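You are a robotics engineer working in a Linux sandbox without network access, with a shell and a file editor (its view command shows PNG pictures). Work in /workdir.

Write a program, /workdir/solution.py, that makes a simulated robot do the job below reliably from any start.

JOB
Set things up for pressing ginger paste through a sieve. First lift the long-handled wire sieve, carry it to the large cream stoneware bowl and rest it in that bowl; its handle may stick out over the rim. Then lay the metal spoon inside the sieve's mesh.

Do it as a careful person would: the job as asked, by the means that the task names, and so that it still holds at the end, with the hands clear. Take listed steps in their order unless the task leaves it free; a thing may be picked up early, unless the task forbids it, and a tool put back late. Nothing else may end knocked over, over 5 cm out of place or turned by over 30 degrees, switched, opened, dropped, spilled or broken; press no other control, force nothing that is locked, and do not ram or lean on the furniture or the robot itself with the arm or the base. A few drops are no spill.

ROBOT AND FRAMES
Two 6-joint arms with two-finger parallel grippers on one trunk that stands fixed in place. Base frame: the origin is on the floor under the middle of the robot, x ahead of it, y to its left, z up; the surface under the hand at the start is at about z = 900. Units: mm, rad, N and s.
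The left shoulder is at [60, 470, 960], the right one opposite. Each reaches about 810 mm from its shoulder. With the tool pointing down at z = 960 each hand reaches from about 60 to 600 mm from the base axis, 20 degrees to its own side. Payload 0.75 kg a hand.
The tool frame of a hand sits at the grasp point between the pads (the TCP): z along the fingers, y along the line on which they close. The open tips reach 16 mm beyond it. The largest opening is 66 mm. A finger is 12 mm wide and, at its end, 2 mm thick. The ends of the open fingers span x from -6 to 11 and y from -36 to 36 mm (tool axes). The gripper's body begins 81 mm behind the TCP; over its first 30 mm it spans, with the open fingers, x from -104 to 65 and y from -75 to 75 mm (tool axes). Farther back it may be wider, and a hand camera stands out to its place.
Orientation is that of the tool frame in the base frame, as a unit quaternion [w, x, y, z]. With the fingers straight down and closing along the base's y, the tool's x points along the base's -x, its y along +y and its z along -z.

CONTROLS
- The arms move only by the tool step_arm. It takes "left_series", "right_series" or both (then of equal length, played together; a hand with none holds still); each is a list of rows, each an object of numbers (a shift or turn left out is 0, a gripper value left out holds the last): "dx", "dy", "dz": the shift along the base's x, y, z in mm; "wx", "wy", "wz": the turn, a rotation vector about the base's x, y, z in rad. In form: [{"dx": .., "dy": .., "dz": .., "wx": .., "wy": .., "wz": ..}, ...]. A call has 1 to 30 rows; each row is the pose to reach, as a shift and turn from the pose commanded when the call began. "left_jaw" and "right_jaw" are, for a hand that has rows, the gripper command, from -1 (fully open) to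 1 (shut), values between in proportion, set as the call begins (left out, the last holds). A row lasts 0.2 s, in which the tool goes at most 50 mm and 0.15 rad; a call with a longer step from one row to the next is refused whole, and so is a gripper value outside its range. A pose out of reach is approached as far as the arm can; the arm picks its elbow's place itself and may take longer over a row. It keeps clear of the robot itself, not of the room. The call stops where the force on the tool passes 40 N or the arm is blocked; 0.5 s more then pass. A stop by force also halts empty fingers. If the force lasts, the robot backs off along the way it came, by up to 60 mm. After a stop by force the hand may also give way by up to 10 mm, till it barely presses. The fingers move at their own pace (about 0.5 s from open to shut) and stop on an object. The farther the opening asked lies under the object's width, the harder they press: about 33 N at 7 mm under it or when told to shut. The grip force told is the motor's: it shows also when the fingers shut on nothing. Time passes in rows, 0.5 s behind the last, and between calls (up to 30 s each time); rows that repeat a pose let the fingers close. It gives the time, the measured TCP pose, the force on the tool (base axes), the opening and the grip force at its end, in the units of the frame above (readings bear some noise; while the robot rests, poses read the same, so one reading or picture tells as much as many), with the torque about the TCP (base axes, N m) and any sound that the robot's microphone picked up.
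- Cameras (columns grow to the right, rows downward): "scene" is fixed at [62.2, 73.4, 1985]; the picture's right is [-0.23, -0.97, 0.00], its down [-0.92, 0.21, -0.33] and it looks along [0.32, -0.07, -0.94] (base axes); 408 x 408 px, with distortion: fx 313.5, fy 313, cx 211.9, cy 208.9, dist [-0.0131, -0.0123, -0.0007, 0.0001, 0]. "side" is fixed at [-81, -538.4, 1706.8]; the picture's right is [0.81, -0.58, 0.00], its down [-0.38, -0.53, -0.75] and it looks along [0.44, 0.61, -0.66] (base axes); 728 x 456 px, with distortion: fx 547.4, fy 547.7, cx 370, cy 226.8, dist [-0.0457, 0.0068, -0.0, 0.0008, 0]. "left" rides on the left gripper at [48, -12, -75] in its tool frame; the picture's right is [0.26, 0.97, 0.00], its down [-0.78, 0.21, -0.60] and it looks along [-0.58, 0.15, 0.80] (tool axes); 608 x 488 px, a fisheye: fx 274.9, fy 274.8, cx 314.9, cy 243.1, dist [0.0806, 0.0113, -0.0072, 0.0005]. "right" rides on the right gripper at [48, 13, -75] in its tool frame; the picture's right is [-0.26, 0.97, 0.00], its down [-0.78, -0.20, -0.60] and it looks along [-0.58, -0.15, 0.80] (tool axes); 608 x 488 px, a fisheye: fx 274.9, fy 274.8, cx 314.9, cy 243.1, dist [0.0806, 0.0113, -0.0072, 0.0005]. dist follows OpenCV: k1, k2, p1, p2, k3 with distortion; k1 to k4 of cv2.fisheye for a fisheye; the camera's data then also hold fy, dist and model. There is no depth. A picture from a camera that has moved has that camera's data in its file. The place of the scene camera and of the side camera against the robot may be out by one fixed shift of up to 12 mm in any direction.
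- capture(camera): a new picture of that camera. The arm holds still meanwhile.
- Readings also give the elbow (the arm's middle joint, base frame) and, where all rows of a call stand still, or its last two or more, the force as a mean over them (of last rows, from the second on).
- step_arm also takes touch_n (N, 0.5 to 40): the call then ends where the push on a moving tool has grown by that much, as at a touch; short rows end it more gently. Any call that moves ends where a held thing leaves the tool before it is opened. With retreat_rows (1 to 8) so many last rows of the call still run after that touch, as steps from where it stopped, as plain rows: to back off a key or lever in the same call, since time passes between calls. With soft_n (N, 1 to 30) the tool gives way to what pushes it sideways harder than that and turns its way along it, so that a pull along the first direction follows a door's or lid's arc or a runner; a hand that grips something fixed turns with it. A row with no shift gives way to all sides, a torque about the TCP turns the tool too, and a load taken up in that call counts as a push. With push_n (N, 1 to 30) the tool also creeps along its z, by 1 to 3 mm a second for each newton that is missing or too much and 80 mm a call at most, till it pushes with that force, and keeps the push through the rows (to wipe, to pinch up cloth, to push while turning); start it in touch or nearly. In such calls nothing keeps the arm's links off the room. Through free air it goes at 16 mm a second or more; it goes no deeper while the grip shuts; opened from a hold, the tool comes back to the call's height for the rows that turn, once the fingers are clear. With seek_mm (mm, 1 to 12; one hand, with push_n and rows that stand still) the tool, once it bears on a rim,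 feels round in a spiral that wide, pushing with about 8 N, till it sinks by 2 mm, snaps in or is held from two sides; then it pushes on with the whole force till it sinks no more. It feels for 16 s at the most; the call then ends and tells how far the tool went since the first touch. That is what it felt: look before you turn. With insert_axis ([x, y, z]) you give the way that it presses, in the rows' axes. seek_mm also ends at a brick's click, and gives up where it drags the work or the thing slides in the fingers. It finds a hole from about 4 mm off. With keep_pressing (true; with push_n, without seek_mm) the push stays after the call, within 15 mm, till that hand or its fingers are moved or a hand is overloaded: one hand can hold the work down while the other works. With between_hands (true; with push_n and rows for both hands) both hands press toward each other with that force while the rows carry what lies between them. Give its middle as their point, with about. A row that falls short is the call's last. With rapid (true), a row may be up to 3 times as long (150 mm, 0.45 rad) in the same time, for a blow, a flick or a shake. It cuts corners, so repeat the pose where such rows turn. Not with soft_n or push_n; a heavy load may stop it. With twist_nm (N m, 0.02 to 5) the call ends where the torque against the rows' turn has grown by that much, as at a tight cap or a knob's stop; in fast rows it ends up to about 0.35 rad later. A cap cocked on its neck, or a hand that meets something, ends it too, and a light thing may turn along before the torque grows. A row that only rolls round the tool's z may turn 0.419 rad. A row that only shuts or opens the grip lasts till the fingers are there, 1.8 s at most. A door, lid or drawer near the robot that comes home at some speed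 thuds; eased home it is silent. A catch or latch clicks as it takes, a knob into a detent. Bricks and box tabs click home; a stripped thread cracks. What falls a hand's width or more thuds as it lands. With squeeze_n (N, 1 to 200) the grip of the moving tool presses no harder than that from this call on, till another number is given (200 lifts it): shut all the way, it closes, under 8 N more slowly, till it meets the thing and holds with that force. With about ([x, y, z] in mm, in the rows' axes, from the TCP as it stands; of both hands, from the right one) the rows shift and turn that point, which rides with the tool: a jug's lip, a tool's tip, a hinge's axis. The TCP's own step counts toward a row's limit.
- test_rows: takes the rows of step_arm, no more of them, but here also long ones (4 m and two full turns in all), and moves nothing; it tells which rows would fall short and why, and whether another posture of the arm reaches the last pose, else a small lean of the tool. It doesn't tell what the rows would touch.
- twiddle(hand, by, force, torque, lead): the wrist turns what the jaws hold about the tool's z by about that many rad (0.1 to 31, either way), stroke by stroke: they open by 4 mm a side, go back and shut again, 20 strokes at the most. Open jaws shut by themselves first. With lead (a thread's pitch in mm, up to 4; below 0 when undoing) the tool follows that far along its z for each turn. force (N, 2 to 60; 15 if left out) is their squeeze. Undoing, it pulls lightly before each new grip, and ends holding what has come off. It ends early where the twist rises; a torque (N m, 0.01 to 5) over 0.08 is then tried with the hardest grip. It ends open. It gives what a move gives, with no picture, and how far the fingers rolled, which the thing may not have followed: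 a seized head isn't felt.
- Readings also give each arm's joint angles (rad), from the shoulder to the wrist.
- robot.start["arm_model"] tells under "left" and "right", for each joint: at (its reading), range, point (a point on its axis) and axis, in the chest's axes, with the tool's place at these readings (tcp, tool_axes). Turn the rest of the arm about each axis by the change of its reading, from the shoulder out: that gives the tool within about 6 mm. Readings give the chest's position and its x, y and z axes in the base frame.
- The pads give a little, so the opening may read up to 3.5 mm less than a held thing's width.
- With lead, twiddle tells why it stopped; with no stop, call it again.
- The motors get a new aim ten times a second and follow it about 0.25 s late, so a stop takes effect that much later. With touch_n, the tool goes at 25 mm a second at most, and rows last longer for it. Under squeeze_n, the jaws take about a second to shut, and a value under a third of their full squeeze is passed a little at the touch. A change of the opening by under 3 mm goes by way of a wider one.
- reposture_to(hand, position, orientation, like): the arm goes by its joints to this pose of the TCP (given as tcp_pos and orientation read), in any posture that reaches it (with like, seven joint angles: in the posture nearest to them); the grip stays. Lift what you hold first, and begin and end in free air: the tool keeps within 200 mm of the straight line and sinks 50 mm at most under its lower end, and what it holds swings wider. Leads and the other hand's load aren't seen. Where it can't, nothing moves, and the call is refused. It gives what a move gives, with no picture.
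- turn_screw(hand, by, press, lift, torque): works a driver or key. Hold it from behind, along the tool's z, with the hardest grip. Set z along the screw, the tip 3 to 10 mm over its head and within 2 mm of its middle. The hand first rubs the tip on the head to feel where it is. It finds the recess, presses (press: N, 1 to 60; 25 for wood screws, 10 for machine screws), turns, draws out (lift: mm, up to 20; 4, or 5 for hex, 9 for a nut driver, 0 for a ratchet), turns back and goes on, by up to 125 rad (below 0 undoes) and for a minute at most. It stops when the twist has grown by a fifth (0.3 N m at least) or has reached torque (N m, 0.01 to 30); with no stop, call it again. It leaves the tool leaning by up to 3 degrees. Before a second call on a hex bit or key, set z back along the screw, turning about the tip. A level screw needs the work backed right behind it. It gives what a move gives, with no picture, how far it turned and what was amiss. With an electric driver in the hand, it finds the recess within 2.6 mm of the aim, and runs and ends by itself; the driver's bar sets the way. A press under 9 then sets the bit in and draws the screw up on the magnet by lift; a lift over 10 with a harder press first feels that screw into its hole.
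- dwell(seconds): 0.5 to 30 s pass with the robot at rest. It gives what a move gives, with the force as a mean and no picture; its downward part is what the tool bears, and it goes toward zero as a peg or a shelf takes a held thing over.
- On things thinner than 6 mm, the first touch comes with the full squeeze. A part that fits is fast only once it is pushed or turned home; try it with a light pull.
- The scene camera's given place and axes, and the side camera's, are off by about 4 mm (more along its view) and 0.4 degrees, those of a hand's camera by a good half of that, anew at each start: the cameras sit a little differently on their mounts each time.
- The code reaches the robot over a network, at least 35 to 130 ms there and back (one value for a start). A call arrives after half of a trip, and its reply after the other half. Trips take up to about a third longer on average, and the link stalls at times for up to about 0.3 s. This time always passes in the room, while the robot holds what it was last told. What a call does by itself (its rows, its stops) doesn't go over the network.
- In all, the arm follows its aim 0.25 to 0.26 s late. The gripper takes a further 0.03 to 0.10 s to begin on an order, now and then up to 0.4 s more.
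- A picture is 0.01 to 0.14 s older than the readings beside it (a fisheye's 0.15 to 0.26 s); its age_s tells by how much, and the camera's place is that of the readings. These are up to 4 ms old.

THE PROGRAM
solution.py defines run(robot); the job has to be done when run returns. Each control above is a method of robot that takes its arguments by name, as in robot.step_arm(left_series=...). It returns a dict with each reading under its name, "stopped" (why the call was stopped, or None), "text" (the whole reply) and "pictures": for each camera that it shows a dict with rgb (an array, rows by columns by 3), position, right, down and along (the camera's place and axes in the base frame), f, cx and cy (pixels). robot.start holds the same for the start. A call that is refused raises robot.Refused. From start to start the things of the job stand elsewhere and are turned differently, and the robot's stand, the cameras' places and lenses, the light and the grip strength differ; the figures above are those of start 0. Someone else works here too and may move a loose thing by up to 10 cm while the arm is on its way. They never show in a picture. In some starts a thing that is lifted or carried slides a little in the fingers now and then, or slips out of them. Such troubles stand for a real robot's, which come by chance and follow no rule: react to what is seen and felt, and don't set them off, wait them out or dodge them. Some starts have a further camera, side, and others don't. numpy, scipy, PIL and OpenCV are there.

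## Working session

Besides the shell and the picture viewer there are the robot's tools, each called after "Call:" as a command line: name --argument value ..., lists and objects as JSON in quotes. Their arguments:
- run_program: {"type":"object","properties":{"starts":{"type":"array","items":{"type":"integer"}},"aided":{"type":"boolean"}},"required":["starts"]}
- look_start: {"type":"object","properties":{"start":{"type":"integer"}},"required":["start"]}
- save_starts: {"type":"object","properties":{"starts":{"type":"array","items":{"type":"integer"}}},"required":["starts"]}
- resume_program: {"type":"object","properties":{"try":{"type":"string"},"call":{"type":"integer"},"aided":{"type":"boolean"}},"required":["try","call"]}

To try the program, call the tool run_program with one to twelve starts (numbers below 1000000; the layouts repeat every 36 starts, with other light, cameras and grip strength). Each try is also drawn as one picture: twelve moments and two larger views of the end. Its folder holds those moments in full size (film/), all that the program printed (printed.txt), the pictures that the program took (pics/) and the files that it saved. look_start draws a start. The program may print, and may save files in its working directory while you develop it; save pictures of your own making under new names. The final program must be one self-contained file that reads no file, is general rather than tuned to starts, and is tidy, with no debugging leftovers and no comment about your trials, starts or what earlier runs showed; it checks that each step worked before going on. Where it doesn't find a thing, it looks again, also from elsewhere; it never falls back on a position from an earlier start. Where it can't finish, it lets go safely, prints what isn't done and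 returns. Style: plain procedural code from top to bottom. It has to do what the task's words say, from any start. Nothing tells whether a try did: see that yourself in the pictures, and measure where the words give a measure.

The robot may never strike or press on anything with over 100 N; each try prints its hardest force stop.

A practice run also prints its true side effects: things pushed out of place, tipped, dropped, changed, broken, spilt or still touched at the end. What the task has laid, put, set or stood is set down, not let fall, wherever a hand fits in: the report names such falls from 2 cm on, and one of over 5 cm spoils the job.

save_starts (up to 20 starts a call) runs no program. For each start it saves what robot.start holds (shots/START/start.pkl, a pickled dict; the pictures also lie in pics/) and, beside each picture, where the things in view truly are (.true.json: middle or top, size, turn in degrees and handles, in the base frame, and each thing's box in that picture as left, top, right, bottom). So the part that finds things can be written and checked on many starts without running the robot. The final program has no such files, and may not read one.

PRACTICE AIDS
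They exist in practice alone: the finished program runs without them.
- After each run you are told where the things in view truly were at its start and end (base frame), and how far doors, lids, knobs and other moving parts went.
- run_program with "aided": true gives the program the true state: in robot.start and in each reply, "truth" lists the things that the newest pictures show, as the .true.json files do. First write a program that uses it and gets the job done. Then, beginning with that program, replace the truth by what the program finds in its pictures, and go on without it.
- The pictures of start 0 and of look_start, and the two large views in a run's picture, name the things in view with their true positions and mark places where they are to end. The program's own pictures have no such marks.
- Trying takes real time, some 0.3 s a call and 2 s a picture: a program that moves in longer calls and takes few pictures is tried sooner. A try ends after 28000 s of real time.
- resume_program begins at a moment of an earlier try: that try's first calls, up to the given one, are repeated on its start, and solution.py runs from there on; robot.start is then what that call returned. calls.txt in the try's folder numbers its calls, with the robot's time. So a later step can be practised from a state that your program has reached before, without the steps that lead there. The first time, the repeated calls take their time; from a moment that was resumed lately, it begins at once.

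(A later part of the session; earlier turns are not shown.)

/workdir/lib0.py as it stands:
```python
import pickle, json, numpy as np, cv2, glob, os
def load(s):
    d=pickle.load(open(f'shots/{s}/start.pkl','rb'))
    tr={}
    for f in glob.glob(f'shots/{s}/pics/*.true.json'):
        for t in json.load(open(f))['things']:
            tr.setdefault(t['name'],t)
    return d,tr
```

View /workdir/v/m0.png

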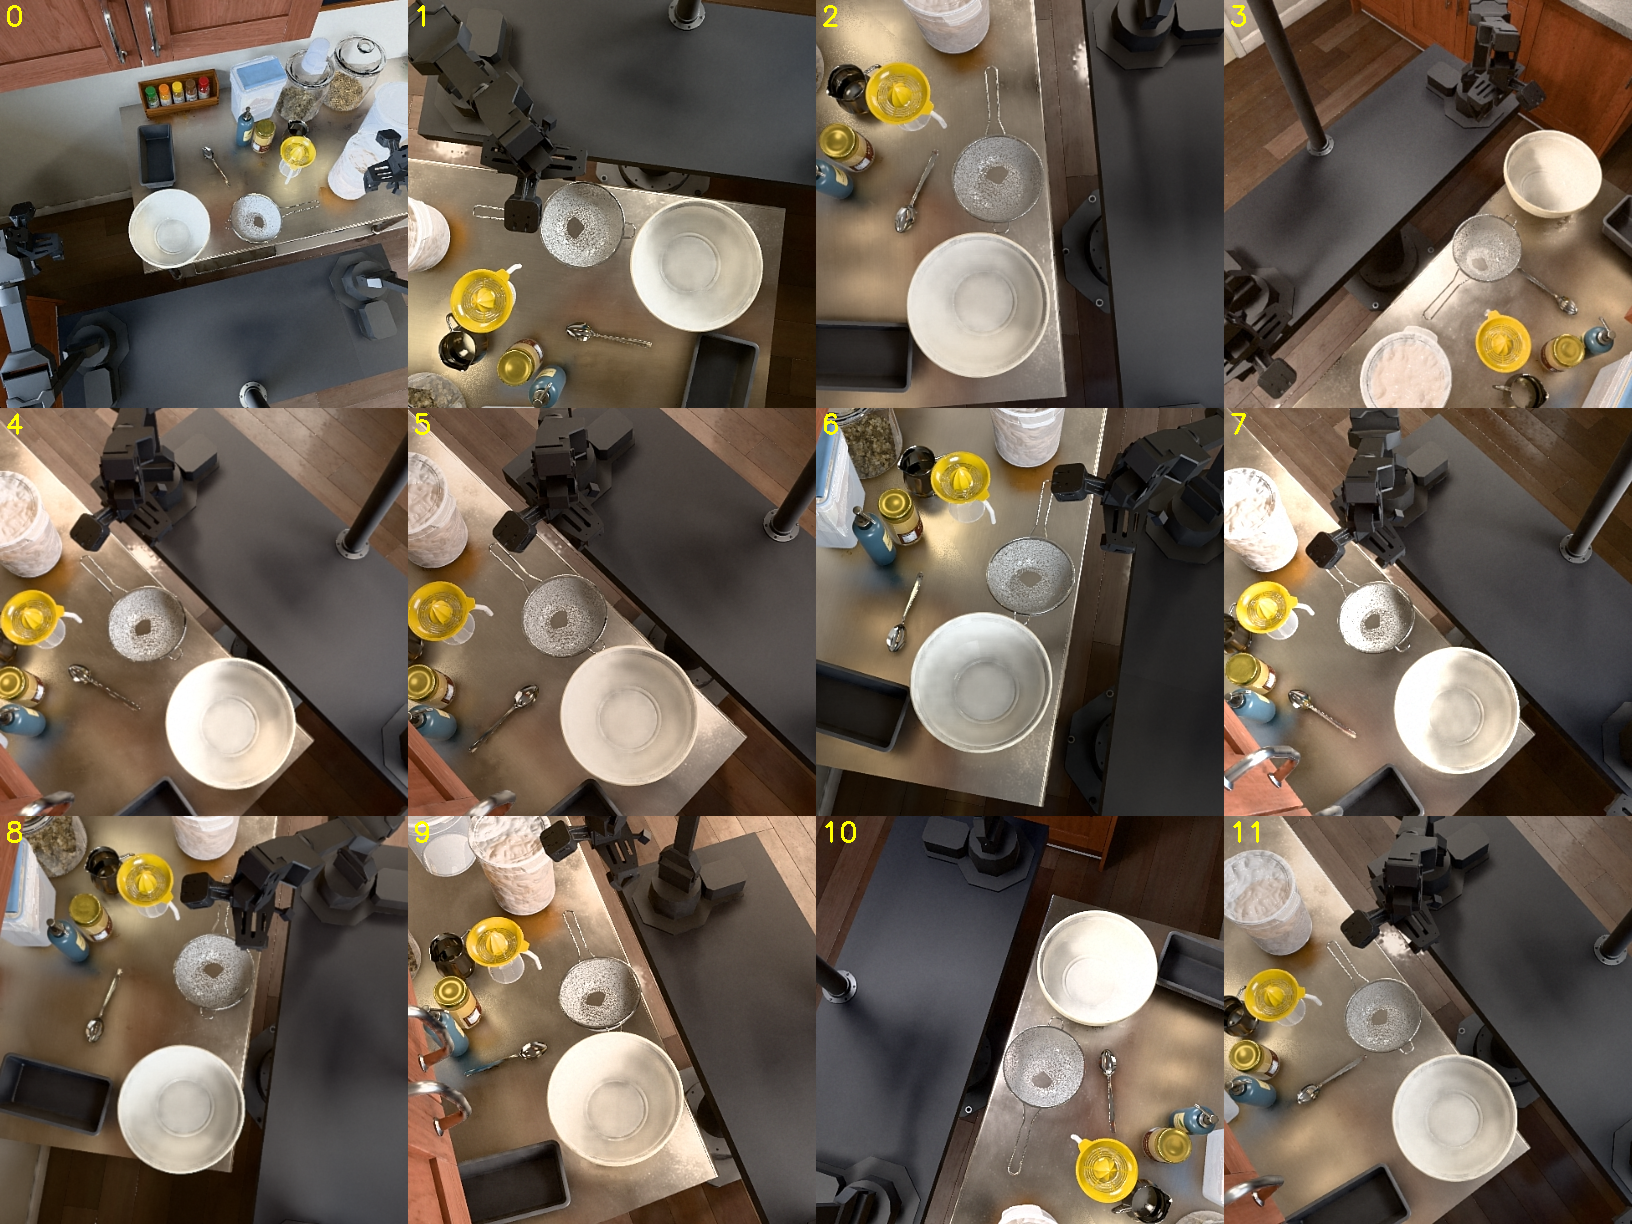

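View /workdir/v/m1.png

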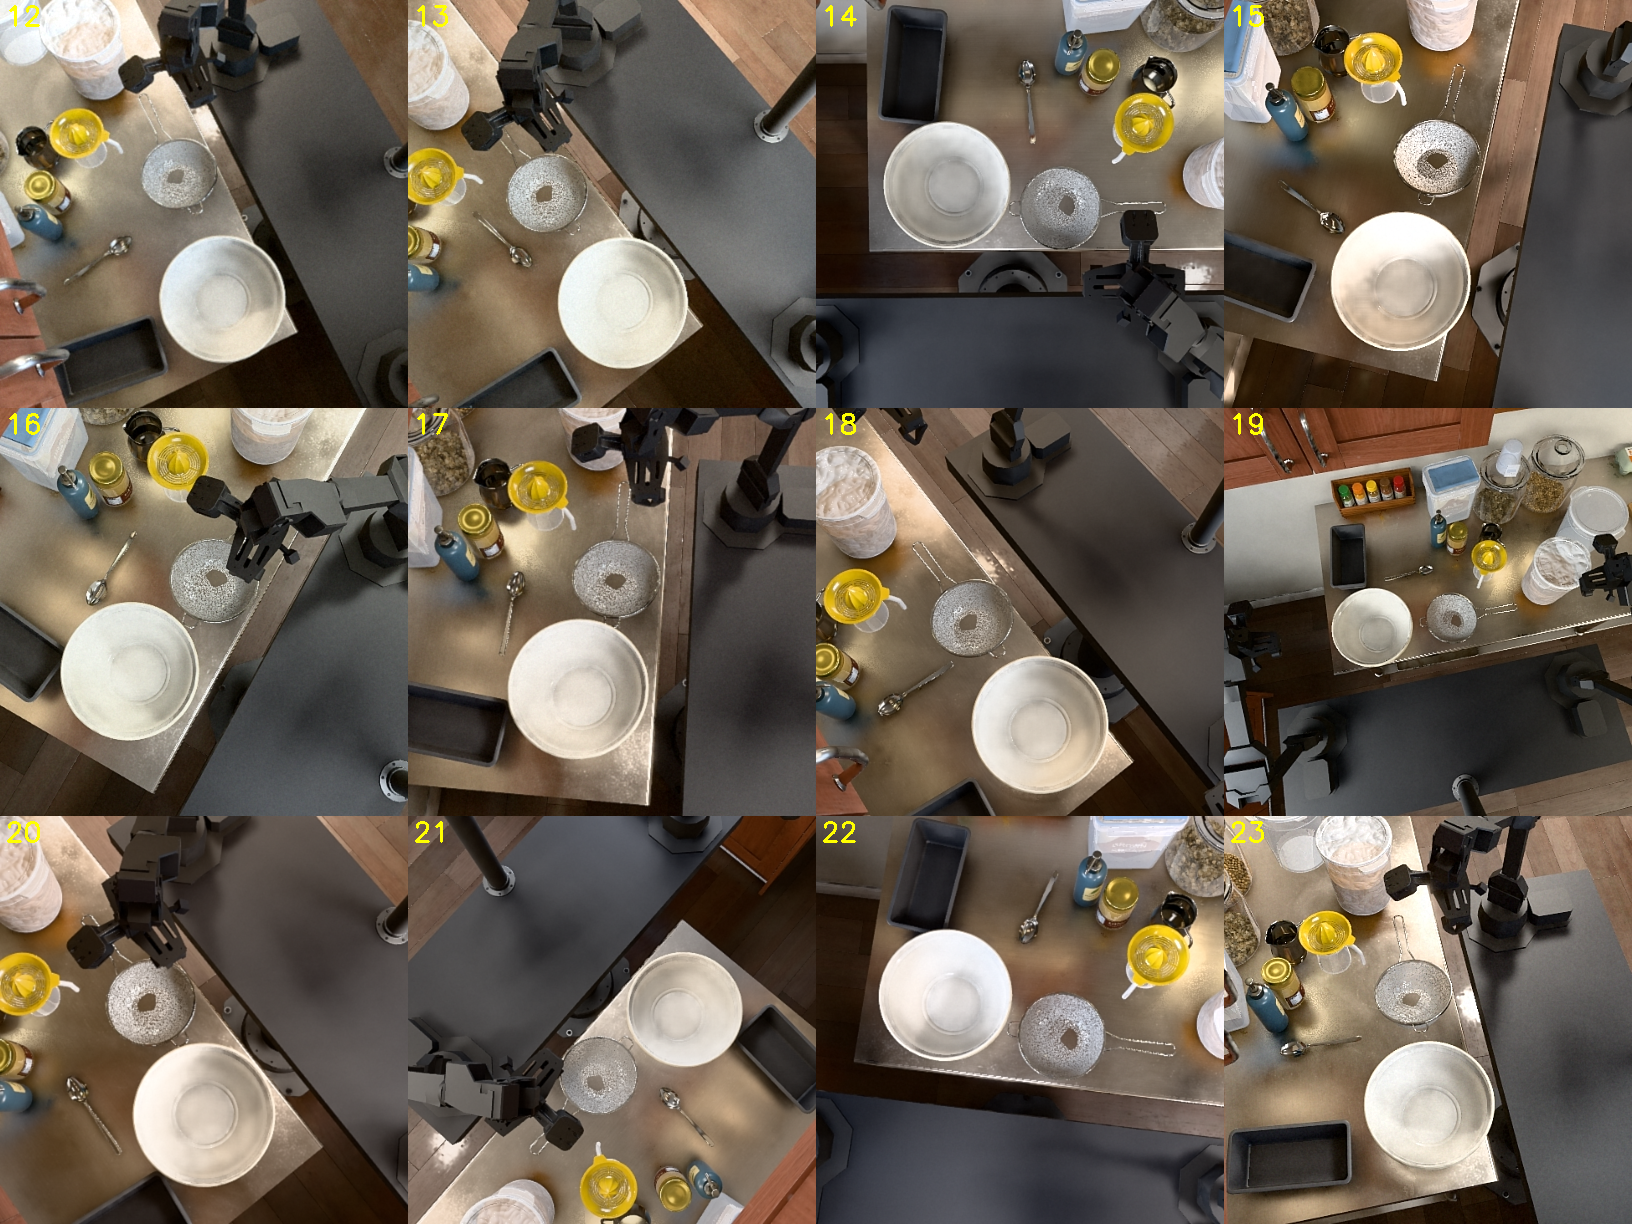

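View /workdir/v/m2.png

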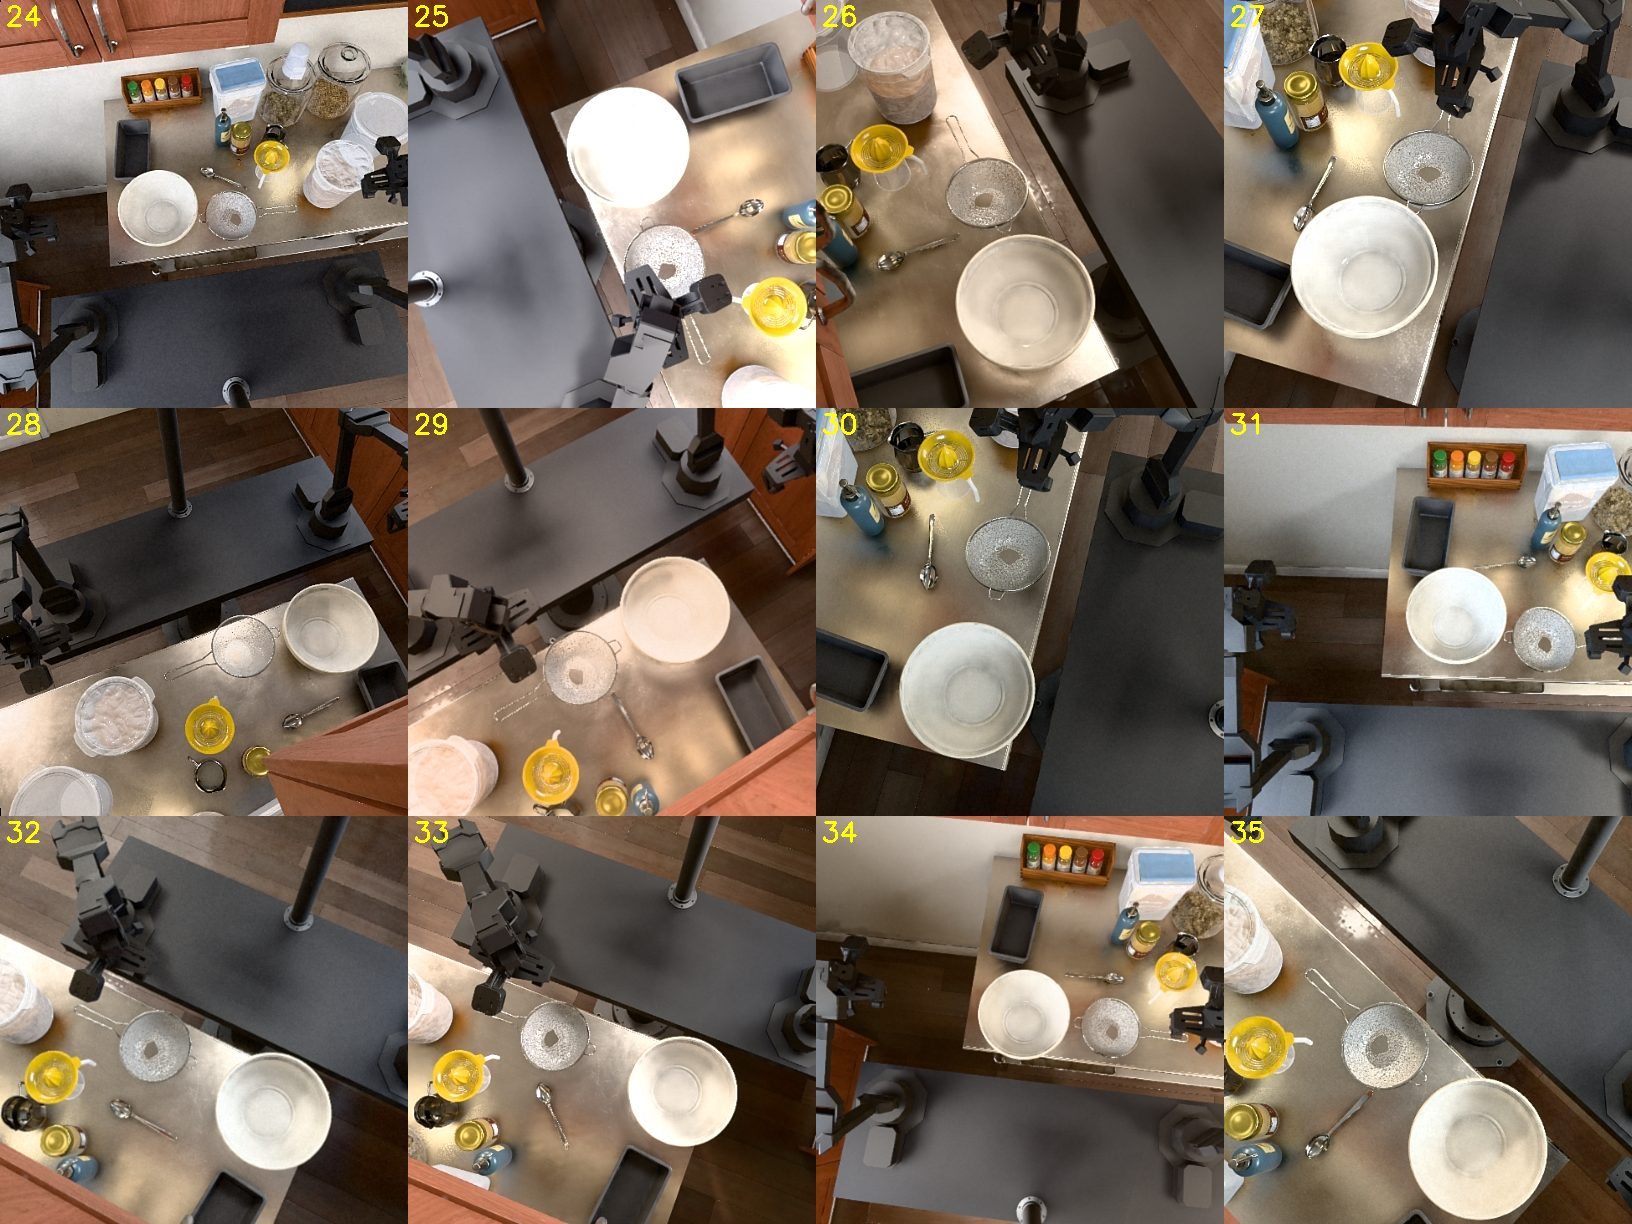

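```bash
cd /workdir; python3 -c "
from lib0 import *
ims=[]
for s in [1,2,3,5,7,9,14,20,25]:
    d,tr=load(s)
    p=d['pictures']['side']
    print(s,p['position'],p['along'],p['f'],p['rgb'].shape)
    im=p['rgb'][:,:,::-1].copy()
    im=cv2.resize(im,(640,400))
    cv2.putText(im,str(s),(5,25),0,0.9,(0,255,255),2)
    ims.append(im)
cv2.imwrite(f'v/a.png',np.vstack([np.hstack(ims[i*3:i*3+3]) for i in range(3)]))
ims=[]
for s in [1,4,7,8,14,20]:
    d,tr=load(s)
    p=d['pictures']['right']
    print(s,d['right_orientation'],d['right_joint angles'],p['rgb'].shape,p['f'])
    im=p['rgb'][:,:,::-1].copy()
    cv2.putText(im,str(s),(5,25),0,0.9,(0,255,255),2)
    ims.append(im)
cv2.imwrite(f'v/b.png',np.vstack([np.hstack(ims[i*3:i*3+3]) for i in range(2)]))
"
```

```text
1 [ 596.3  737.6 1642.2] [-0.2864 -0.7536 -0.5916] 559.7 (456, 728, 3)
2 [-125.1 -508.6 1691.8] [ 0.5652  0.5504 -0.6145] 590.7 (456, 728, 3)
3 [ 633.5  796.4 1579.7] [-0.2578 -0.7746 -0.5775] 571.4 (456, 728, 3)
5 [ 649.8  770.7 1573.6] [-0.3367 -0.8005 -0.4959] 590.7 (456, 728, 3)
7 [ 238.6 1037.1 1867.8] [ 0.0684 -0.8083 -0.5848] 590.7 (456, 728, 3)
9 [ 509.7  863.4 2063.7] [-0.1021 -0.707  -0.6998] 590.7 (456, 728, 3)
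14 [ 657.3  701.1 1684. ] [-0.3386 -0.6966 -0.6326] 590.7 (456, 728, 3)
20 [ 460.1 -506.5 1847.4] [-0.1372  0.4724 -0.8706] 430.4 (456, 728, 3)
25 [ 458.4  657.1 1772.6] [-0.1523 -0.7096 -0.688 ] 590.7 (456, 728, 3)
1 [-0.002, 0.0, 1.0, -0.004] [0.853, 0.052, 0.0, 0.974, -0.002, 2.128, 0.852] (488, 608, 3) 274.9
4 [-0.003, 0.0, 1.0, -0.004] [0.853, -0.028, 0.0, 1.072, -0.002, 2.107, 0.852] (488, 608, 3) 274.9
7 [-0.004, -0.001, 1.0, -0.003] [0.862, 0.211, 0.0, 0.754, 0.002, 2.189, 0.86] (488, 608, 3) 274.9
8 [-0.002, 0.0, 1.0, -0.003] [0.857, 0.162, 0.0, 0.822, 0.002, 2.166, 0.857] (488, 608, 3) 274.9
14 [-0.003, 0.0, 1.0, -0.003] [0.859, 0.173, 0.0, 0.808, 0.0, 2.169, 0.859] (488, 608, 3) 274.9
20 [-0.003, -0.001, 1.0, -0.003] [0.86, 0.204, 0.0, 0.761, 0.002, 2.185, 0.859] (488, 608, 3) 274.9
```

View /workdir/v/a.png

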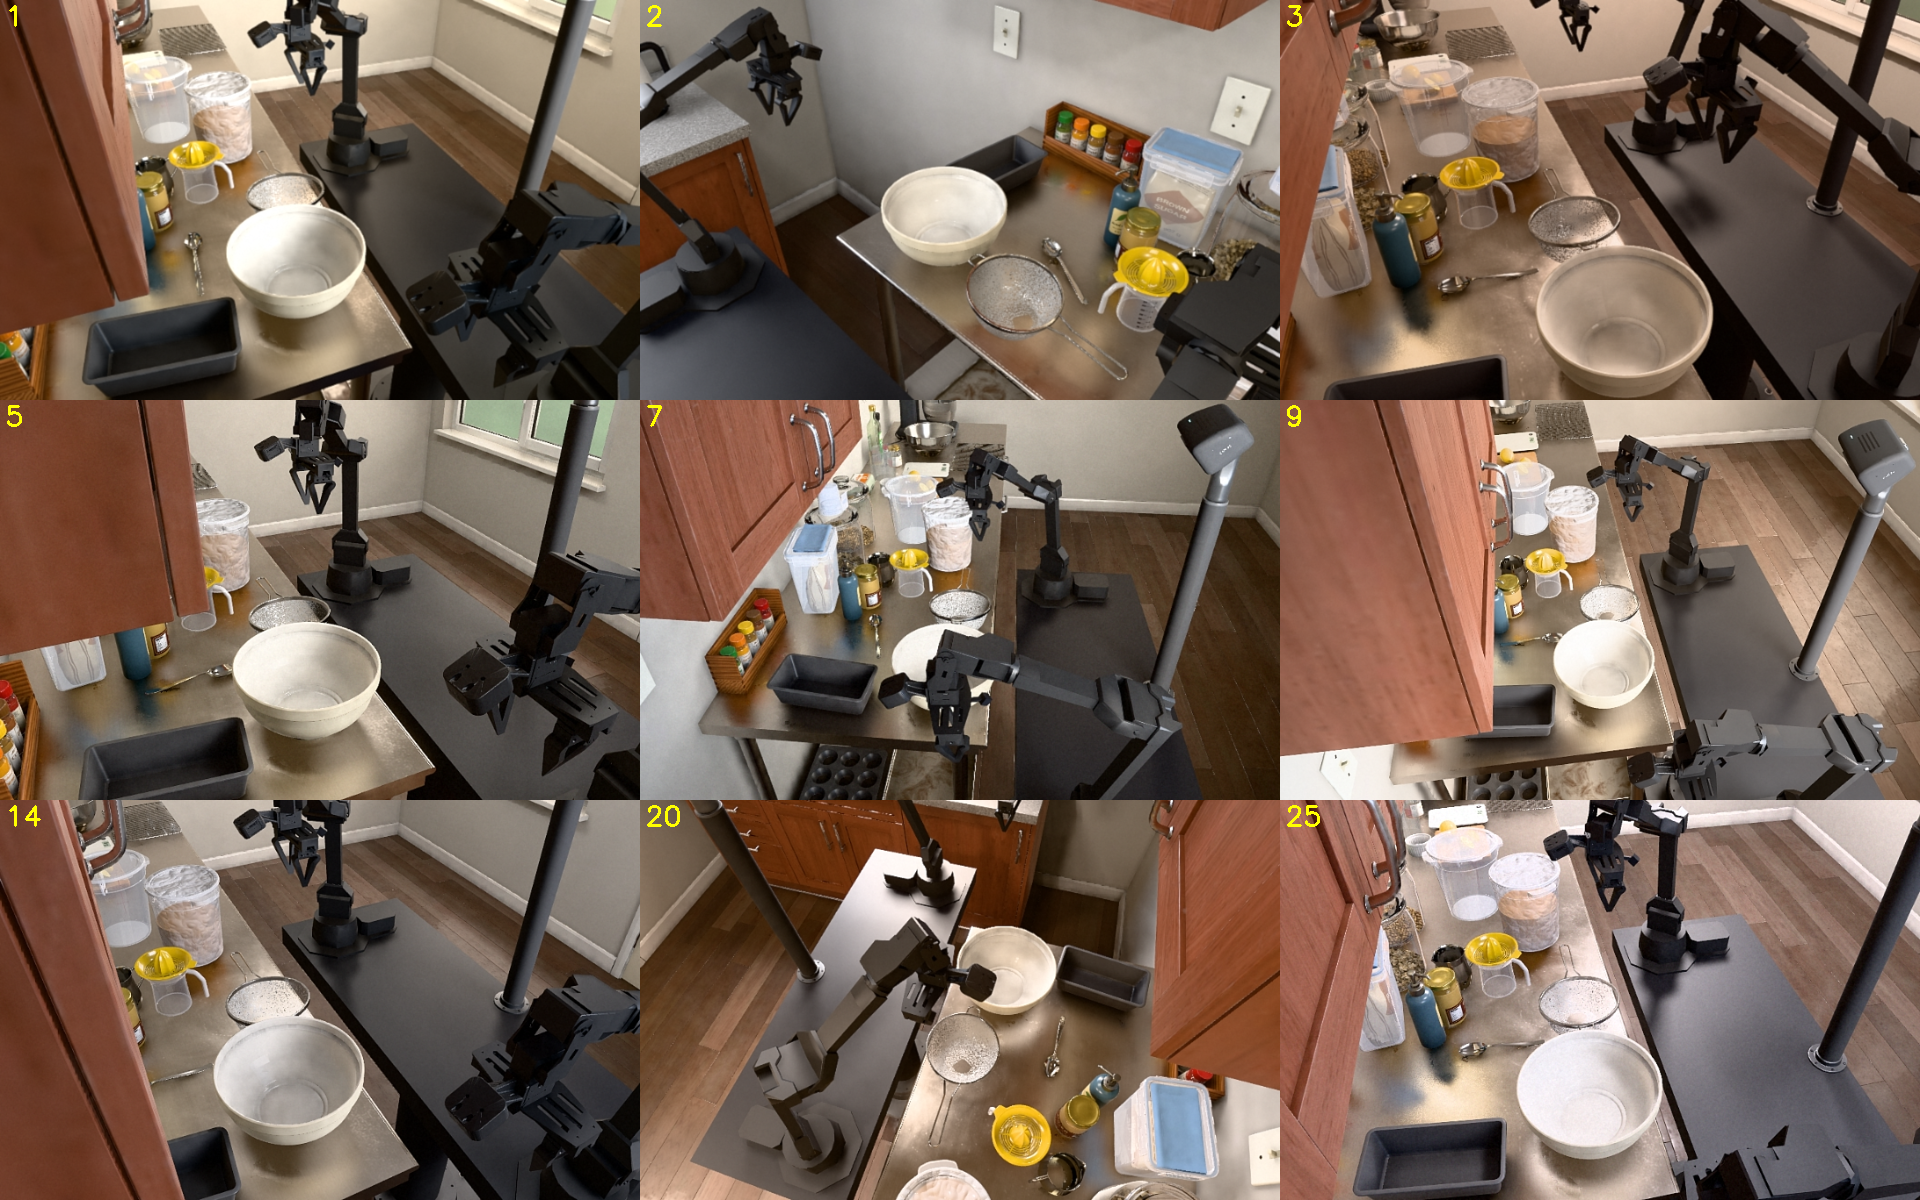

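View /workdir/v/b.png

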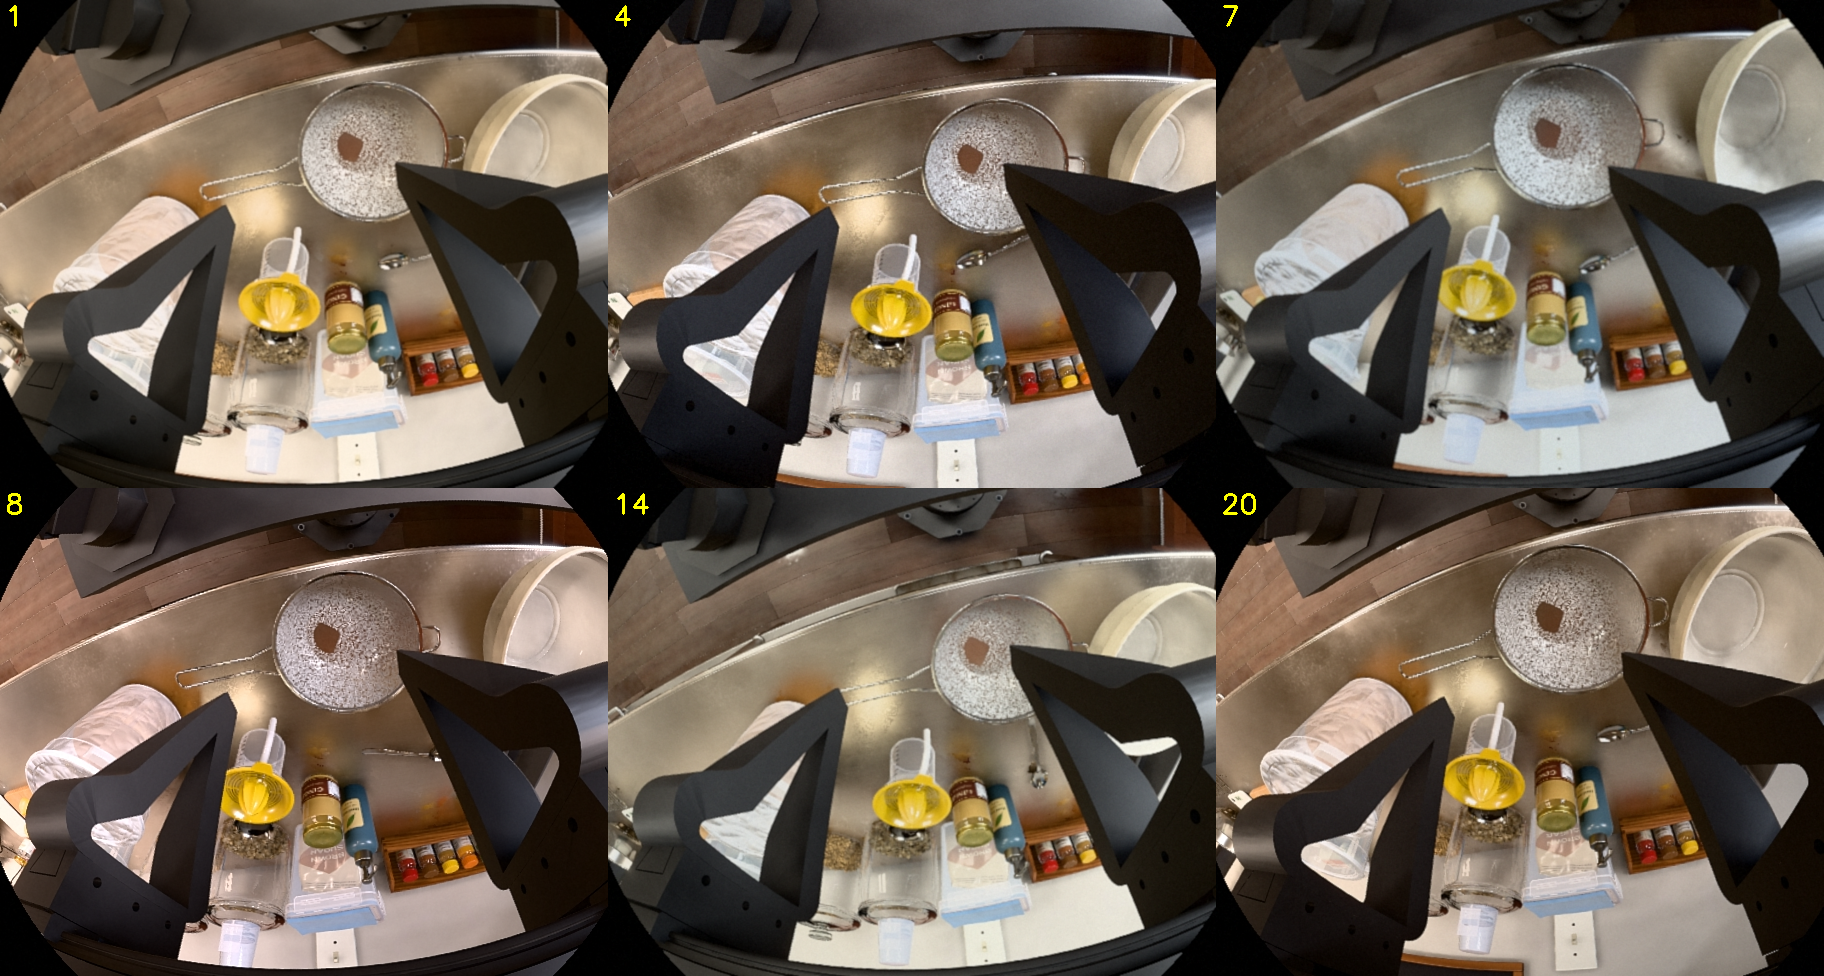

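```bash
cd /workdir
cat > solution.py <<'E'
import numpy as np, pickle
from scipy.spatial.transform import Rotation as Rot

def pose(r, hand):
    q = r[hand+'_orientation']
    return np.array(r[hand+'_tcp_pos'], float), Rot.from_quat([q[1], q[2], q[3], q[0]])

def run(robot):
    log = []
    r = robot.start
    hand = 'right'
    cp, cR = pose(r, hand)
    def go(p, R, **kw):
        nonlocal cp, cR
        d = np.array(p, float) - cp
        w = (R * cR.inv()).as_rotvec()
        n = int(max(np.ceil(np.linalg.norm(d) / 30), np.ceil(np.linalg.norm(w) / 0.1), 1))
        rows = [dict(zip(('dx','dy','dz','wx','wy','wz'), map(float, np.r_[d, w] * min(1, (i + 1) / n)))) for i in range(n + 2)]
        r = robot.step_arm(**{hand+'_series': rows}, **kw)
        cp, cR = np.array(p, float), R
        mp, mR = pose(r, hand)
        print('cmd', cp.round(1), 'err', (mp - cp).round(1), np.degrees((mR * cR.inv()).as_rotvec()).round(1), r['stopped'], list(r.get('pictures', {})))
        return r
    def snap(cams):
        for c in cams:
            r = robot.capture(camera=c)
            log.append((c, dict(r)))
        return r
    down = Rot.from_quat([0, 1, 0, 0])
    def ori(yaw, tilt):
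        return Rot.from_euler('z', yaw, degrees=True) * Rot.from_euler('y', -tilt, degrees=True) * down
    s = [t for t in r['truth'] if t['name'] == 'sieve'][0]
    h = np.array(s['handles'][0])
    r = go([h[0], h[1], 1200], ori(45, 0))
    print(r['text']); print({k: v for k, v in r.items() if k not in ('text', 'pictures')})
    r = snap(['right']); print(r['text'])
    for p, yaw, tilt in [([h[0], h[1], 1120], 90, 0), ([h[0], h[1], 1050], 90, 0), ([h[0], h[1] + 20, 1030], 90, -20), ([h[0], h[1] + 20, 1030], 90, 20), ([h[0] - 80, h[1] + 80, 1040], 0, 0), ([h[0] - 110, h[1] + 80, 1000], 0, 10)]:
        go(p, ori(yaw, tilt))
        snap(['right', 'scene', 'side'])
    print(robot.test_rows(right_series=[dict(dx=500, dy=200)]))
    pickle.dump(log, open('log.pkl', 'wb'))
E
```

```text
(no output)
```

Call:
run_program --starts '[2]' --aided true

```text
start 2: the program ran to its end; ended at 19 s after 27 calls; force stops 0; side effects: none; picture: runs/003_start2/film.png
truly, at the start (base frame, mm): sieve middle [400.0, -180.0, 946.0], turned -90.0 degrees; stoneware mixing bowl middle [450.0, 120.0, 962.0], turned -90.0 degrees; spoon middle [569.0, -116.0, 909.0], turned 63.0 degrees; batter tub lid middle [473.0, -485.0, 1105.0], turned -90.0 degrees; batter tub middle [473.0, -485.0, 1003.0], turned -90.0 degrees; yellow citrus reamer middle [574.0, -287.0, 1030.0], turned -90.0 degrees; spare tub lid middle [627.0, -659.0, 1107.0], turned -90.0 degrees; juicer cup middle [566.0, -286.0, 961.0], turned -90.0 degrees; spare tub middle [627.0, -662.0, 1004.0], turned -90.0 degrees
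truly, at the end (base frame, mm): sieve middle [400.0, -180.0, 946.0], turned -90.0 degrees; stoneware mixing bowl middle [450.0, 120.0, 962.0], turned -90.0 degrees; spoon middle [569.0, -116.0, 909.0], turned 63.0 degrees; juicer cup middle [566.0, -286.0, 961.0], turned -90.0 degrees; yellow citrus reamer middle [574.0, -287.0, 1030.0], turned -90.0 degrees; batter tub middle [473.0, -485.0, 1003.0], turned -90.0 degrees; batter tub lid middle [473.0, -485.0, 1105.0], turned -90.0 degrees; gold jar lid middle [694.0, -203.0, 1022.0], turned -70.0 degrees; ginger paste jar middle [694.0, -203.0, 962.0], turned -70.0 degrees; steel milk jug middle [669.0, -336.0, 947.0], turned -150.0 degrees
truly, parts that move: hand soap pump slides from 0 (shut) to 12 (open) mm: -0 at the start, -0 to -0 on the way, -0 at the end; front lid clip turns from 0 (shut) to 110 (open) degrees: 0 at the start, 0 to 0 on the way, 0 at the end
t_top_z': [900.0, 1071.0]}, {'name': 'spare tub lid', 'centre': [627.0, -659.0, 1107.0], 'size': [201.0, 195.0, 7.0], 'yaw': -90.0, 'tilt': 0, 'foot_top_z': [1104.0, 1110.0]}]}
taken
cmd [ 400. -288. 1120.] err [  3.9   1.8 -10.4] [-0.2  1.9 -0.2] None []
cmd [ 400. -288. 1050.] err [ 1.1  0.6 -9. ] [-0.2  1.8 -0.2] None []
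cmd [ 400. -268. 1030.] err [-2.6 -1.3 -2. ] [0.6 0.7 0. ] None []
cmd [ 400. -268. 1030.] err [  1.1   0.9 -11. ] [-0.5  1.9  0.2] None []
cmd [ 320. -208. 1040.] err [-1.6 -1.5 -1.7] [-0.3 -0.3  0. ] None []
cmd [ 290. -208. 1000.] err [ 0.6  0.1 -7.7] [-1.6  0.6 -0. ] None []
{'stopped': None, 'text': 'right hand would fall short: row 1 (row 1: the arm is stretched; short by 285.0 mm and 0.0 rad; no clear posture reaches the last pose from here)', 'right hand would fall short': 'row 1 (row 1: the arm is stretched; short by 285.0 mm and 0.0 rad; no clear posture reaches the last pose from here)', 'truth': [{'name': 'sieve', 'centre': [400.0, -180.0, 946.0], 'size': [347.0, 170.0, 93.0], 'yaw': -90.0, 'tilt': 0, 'foot_top_z': [900.0, 993.0], 'handles': [[400.0, -288.0, 961.0]]}, {'name': 'stoneware mixing bowl', 'centre': [450.0, 120.0, 962.0], 'size': [260.0, 256.0, 125.0], 'yaw': -90.0, 'tilt': 0, 'foot_top_z': [900.0, 1025.0]}, {'name': 'spoon', 'centre': [569.0, -116.0, 909.0], 'size': [189.0, 39.0, 18.0], 'yaw': 63.0, 'tilt': 0, 'foot_top_z': [900.0, 918.0], 'handles': [[557.0, -140.0, 908.0]]}, {'name': 'juicer cup', 'centre': [566.0, -286.0, 961.0], 'size': [121.0, 140.0, 121.0], 'yaw': -90.0, 'tilt': 0, 'foot_top_z': [900.0, 1021.0]}, {'name': 'yellow citrus reamer', 'centre': [574.0, -287.0, 1030.0], 'size': [123.0, 128.0, 50.0], 'yaw': -90.0, 'tilt': 0, 'foot_top_z': [1004.0, 1055.0]}, {'name': 'batter tub', 'centre': [473.0, -485.0, 1003.0], 'size': [203.0, 173.0, 206.0], 'yaw': -90.0, 'tilt': 0, 'foot_top_z': [900.0, 1106.0]}, {'name': 'batter tub lid', 'centre': [473.0, -485.0, 1105.0], 'size': [180.0, 180.0, 7.0], 'yaw': -90.0, 'tilt': 0, 'foot_top_z': [1102.0, 1108.0]}, {'name': 'gold jar lid', 'centre': [694.0, -203.0, 1022.0], 'size': [69.0, 69.0, 11.0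], 'yaw': -70.0, 'tilt': 0, 'foot_top_z': [1017.0, 1028.0]}, {'name': 'ginger paste jar', 'centre': [694.0, -203.0, 962.0], 'size': [75.0, 75.0, 125.0], 'yaw': -70.0, 'tilt': 0, 'foot_top_z': [900.0, 1025.0]}, {'name': 'steel milk jug', 'centre': [669.0, -336.0, 947.0], 'size': [120.0, 89.0, 94.0], 'yaw': -150.0, 'tilt': 0, 'foot_top_z': [900.0, 994.0]}], 'pictures': {}}
```

```bash
cd /workdir; ls runs/003_start2 runs/003_start2/pics; cut -c1-700 runs/003_start2/printed.txt | head -30; cat runs/003_start2/calls.txt | cut -c1-200 | head -8; python3 -c "
import cv2,glob,numpy as np
f=sorted(glob.glob('runs/003_start2/pics/*right.png'))[-6:]
ims=[cv2.imread(x) for x in f]
cv2.imwrite(f'v/b.png',np.vstack([np.hstack(ims[i*3:i*3+3]) for i in range(2)]))
"
```

```text
runs/003_start2:
calls.txt
film
film.png
log.pkl
pics
printed.txt
solution.py

runs/003_start2/pics:
000_left.json
000_left.png
000_right.json
000_right.png
000_scene.json
000_scene.png
000_side.json
000_side.png
002_right.json
002_right.png
005_right.json
005_right.png
006_scene.json
006_scene.png
007_side.json
007_side.png
009_right.json
009_right.png
010_scene.json
010_scene.png
011_side.json
011_side.png
013_right.json
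013_right.png
014_scene.json
014_scene.png
015_side.json
015_side.png
017_right.json
017_right.png
018_scene.json
018_scene.png
019_side.json
019_side.png
021_right.json
021_right.png
022_scene.json
022_scene.png
023_side.json
023_side.png
025_right.json
025_right.png
026_scene.json
026_scene.png
027_side.json
027_side.png
cmd [ 400. -288. 1200.] err [ 0.8  0.1 -1.1] [ 0.1  0.  -0.3] None []
t: 2.6
left_tcp_pos: [300.5, 470.0, 1158.2]
left_orientation: [-0.005, -0.001, 1.0, 0.001]
left_force: [-1.7, -1.1, -1.6]
left_mean force: [-0.73, -0.82, -1.26]
left_ft_torque: [0.01, -0.24, 0.0]
left_grip_width: 65.9
left_grasp_force: 0.2
left_joint angles: [0.002, -0.335, 0.0, 1.585, -0.002, 1.902, 0.002]
left_elbow: [18.1, 469.9, 1263.0]
right_tcp_pos: [400.8, -287.9, 1198.9]
right_orientation: [0.0, -0.38, 0.925, 0.001]
right_force: [-19.7, -11.2, -20.8]
right_mean force: [-17.07, -9.04, -18.69]
right_ft_torque: [0.26, -0.28, 0.02]
right_grip_width: 65.9
right_grasp_force: 0.1
right_joint angles: [0.49, 0.264, 0.0, 0.728, 0.002, 2.152, -0.29]
right_elbow: [180.1, -406.1, 1234.0]
right joints allow a turn about the tool's z of: [3.316, -2.618]
chest position: [-0.0, -0.1, 959.9]
chest axes: [[1.0, 0.0, 0.0], [0.0, 1.0, 0.0], [0.0, 0.0, 1.0]]
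{'stopped': None, 't': 2.6, 'left_tcp_pos': [300.5, 470.0, 1158.2], 'left_orientation': [-0.005, -0.001, 1.0, 0.001], 'left_force': [-1.7, -1.1, -1.6], 'left_mean force': [-0.73, -0.82, -1.26], 'left_ft_torque': [0.01, -0.24, 0.0], 'left_grip_width': 65.9, 'left_grasp_force': 0.2, 'left_joint angles': [0.002, -0.335, 0.0, 1.585, -0.002, 1.902, 0.002], 'left_elbow': [18.1, 469.9, 1263.0], 'right_tcp_pos': [400.8, -287.9, 1198.9], 'right_orientation': [0.0, -0.38, 0.925, 0.001], 'right_force': [-19.7, -11.2, -20.8], 'right_mean force': [-17.07, -9.04, -18.69], 'right_ft_torque': [0.26, -0.28, 0.02], 'right_grip_width': 65.9, 'right_grasp_force': 0.1, 'right_joint angles': [0.49, 0.264, 0.0, 0.
taken
cmd [ 400. -288. 1120.] err [  3.9   1.8 -10.4] [-0.2  1.9 -0.2] None []
cmd [ 400. -288. 1050.] err [ 1.1  0.6 -9. ] [-0.2  1.8 -0.2] None []
cmd [ 400. -268. 1030.] err [-2.6 -1.3 -2. ] [0.6 0.7 0. ] None []
cmd [ 400. -268. 1030.] err [  1.1   0.9 -11. ] [-0.5  1.9  0.2] None []
cmd [ 320. -208. 1040.] err [-1.6 -1.5 -1.7] [-0.3 -0.3  0. ] None []
1 2.6 s step_arm
2 2.7 s capture
3 5.3 s step_arm
4 5.4 s capture
5 5.5 s capture
6 5.6 s capture
7 7.2 s step_arm
8 7.2 s capture
```

View /workdir/v/b.png

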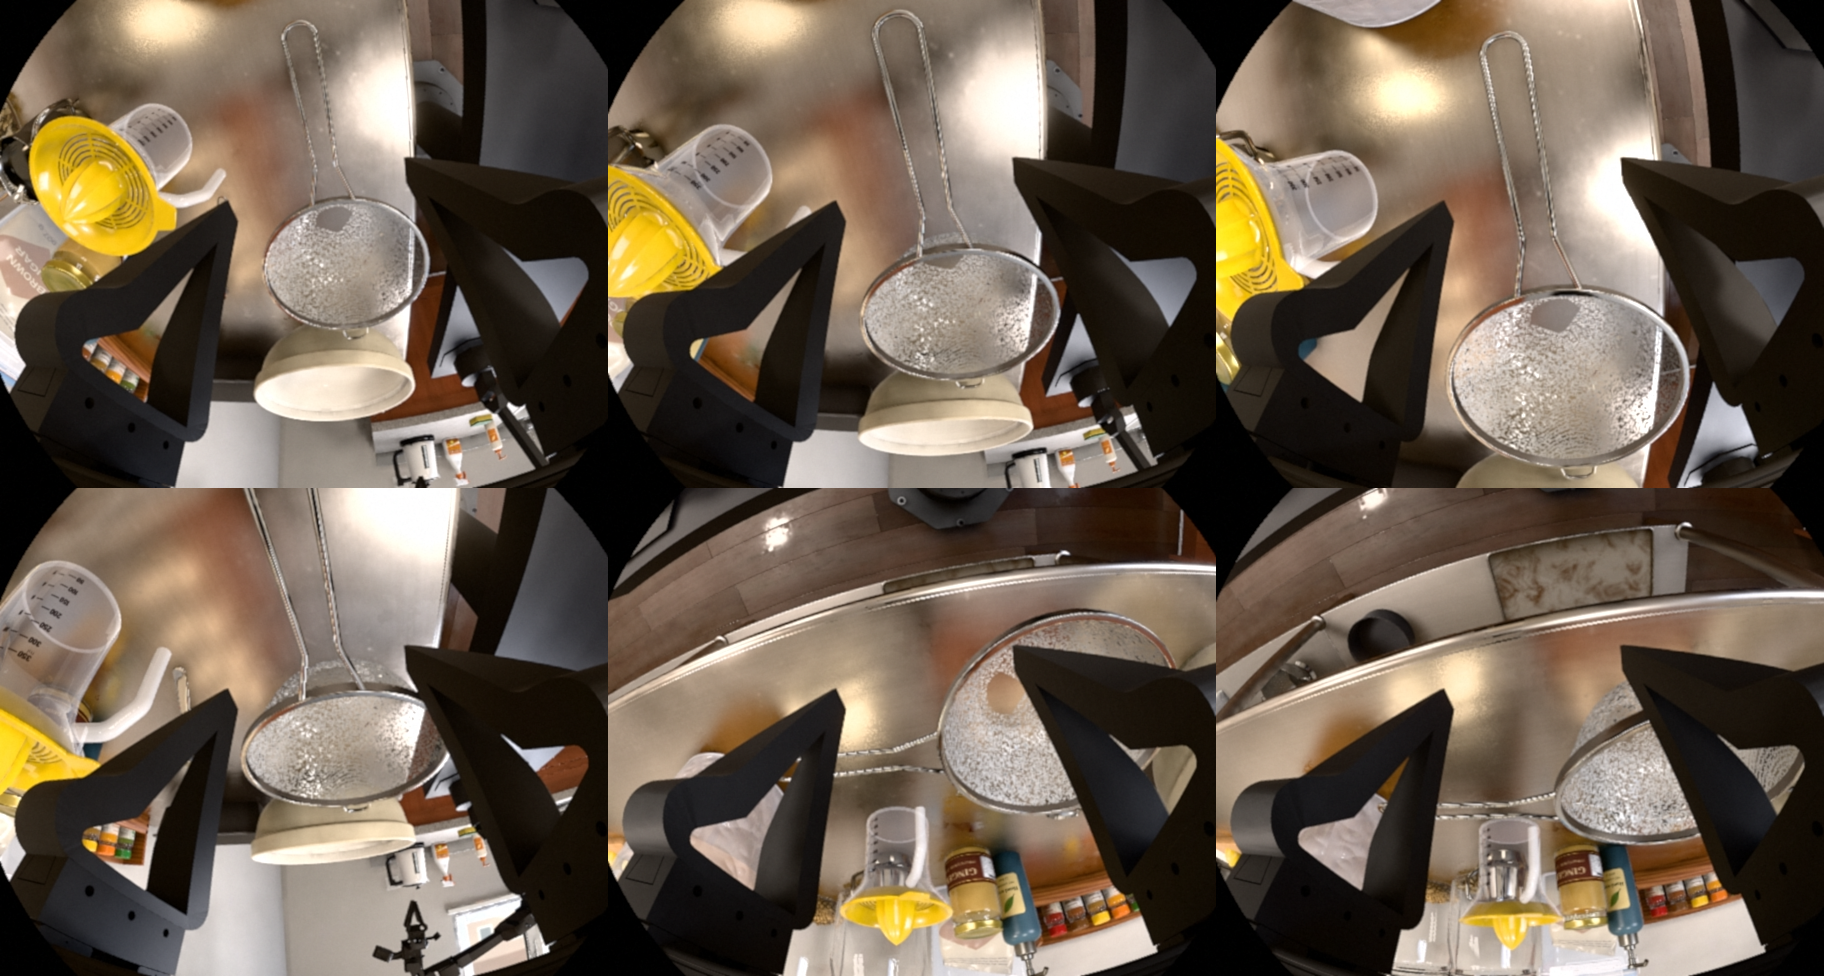

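```bash
cd /workdir; cat >> lib0.py <<'E'
from scipy.spatial.transform import Rotation as Rot
def axes(c): return np.array([c['right'],c['down'],c['along']],float)
def project(c,P):
    P=np.asarray(P,float)
    q=(P-c['position'])@axes(c).T
    x,y,z=q[...,0],q[...,1],q[...,2]
    k=c['dist']
    if c['model']=='fisheye':
        r=np.hypot(x,y)+1e-9; t=np.arctan2(r,z); t2=t*t
        s=t*(1+t2*(k[0]+t2*(k[1]+t2*(k[2]+t2*k[3]))))/r
        u,v=x*s,y*s
    else:
        x=x/z;y=y/z;r2=x*x+y*y
        s=1+r2*(k[0]+r2*(k[1]+r2*k[4]))
        u=x*s+2*k[2]*x*y+k[3]*(r2+2*x*x); v=y*s+k[2]*(r2+2*y*y)+2*k[3]*x*y
    return np.stack([c['f']*u+c['cx'],c['fy']*v+c['cy']],-1)
def ray(c,uv):
    uv=np.asarray(uv,float); sh=uv.shape[:-1]; p=uv.reshape(-1,1,2)
    K=np.array([[c['f'],0,c['cx']],[0,c['fy'],c['cy']],[0,0,1]])
    k=np.array(c['dist'],float)
    if c['model']=='fisheye':
        x=(p[:,0,0]-c['cx'])/c['f'];y=(p[:,0,1]-c['cy'])/c['fy'];r=np.hypot(x,y)+1e-9;t=r.copy()
        for i in range(20):
            t2=t*t;t=r/(1+t2*(k[0]+t2*(k[1]+t2*(k[2]+t2*k[3]))))
        d=np.stack([x/r*np.sin(t),y/r*np.sin(t),np.cos(t)],-1)
    else:
        n=cv2.undistortPoints(p,K,k)[:,0]; d=np.c_[n,np.ones(len(n))]; d/=np.linalg.norm(d,axis=1)[:,None]
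    return (d@axes(c)).reshape(*sh,3)
def warp(c,P,im=None):
    uv=project(c,P).astype(np.float32)
    return cv2.remap(c['rgb'] if im is None else im,uv[...,0],uv[...,1],cv2.INTER_CUBIC)
def tile(ims,n):
    h=max(i.shape[0] for i in ims);w=max(i.shape[1] for i in ims)
    ims=[cv2.copyMakeBorder(i if i.ndim==3 else cv2.cvtColor(i,cv2.COLOR_GRAY2BGR),0,h-i.shape[0],0,w-i.shape[1],cv2.BORDER_CONSTANT) for i in ims]
    while len(ims)%n: ims.append(np.zeros_like(ims[0]))
    return np.vstack([np.hstack(ims[i:i+n]) for i in range(0,len(ims),n)])
def save(name,im): cv2.imwrite('v/'+name+'.png',im[:,:,::-1] if im.ndim==3 else im)
def loadpic(path):
    c=json.load(open(path[:-4]+'.json'))
    for k in ('position','right','down','along','dist'): c[k]=np.array(c[k],float)
    c['rgb']=cv2.imread(path)[:,:,::-1].copy()
    return c
E
python3 -c "
from lib0 import *
ims=[]
for n,sc in [('005_right',2),('013_right',2)]:
    c=loadpic(f'runs/003_start2/pics/{n}.png')
    im=cv2.resize(c['rgb'][:,200:520],None,fx=3,fy=3,interpolation=cv2.INTER_CUBIC); ims.append(im)
save('a',tile(ims,2))
"
```

```text
(no output)
```

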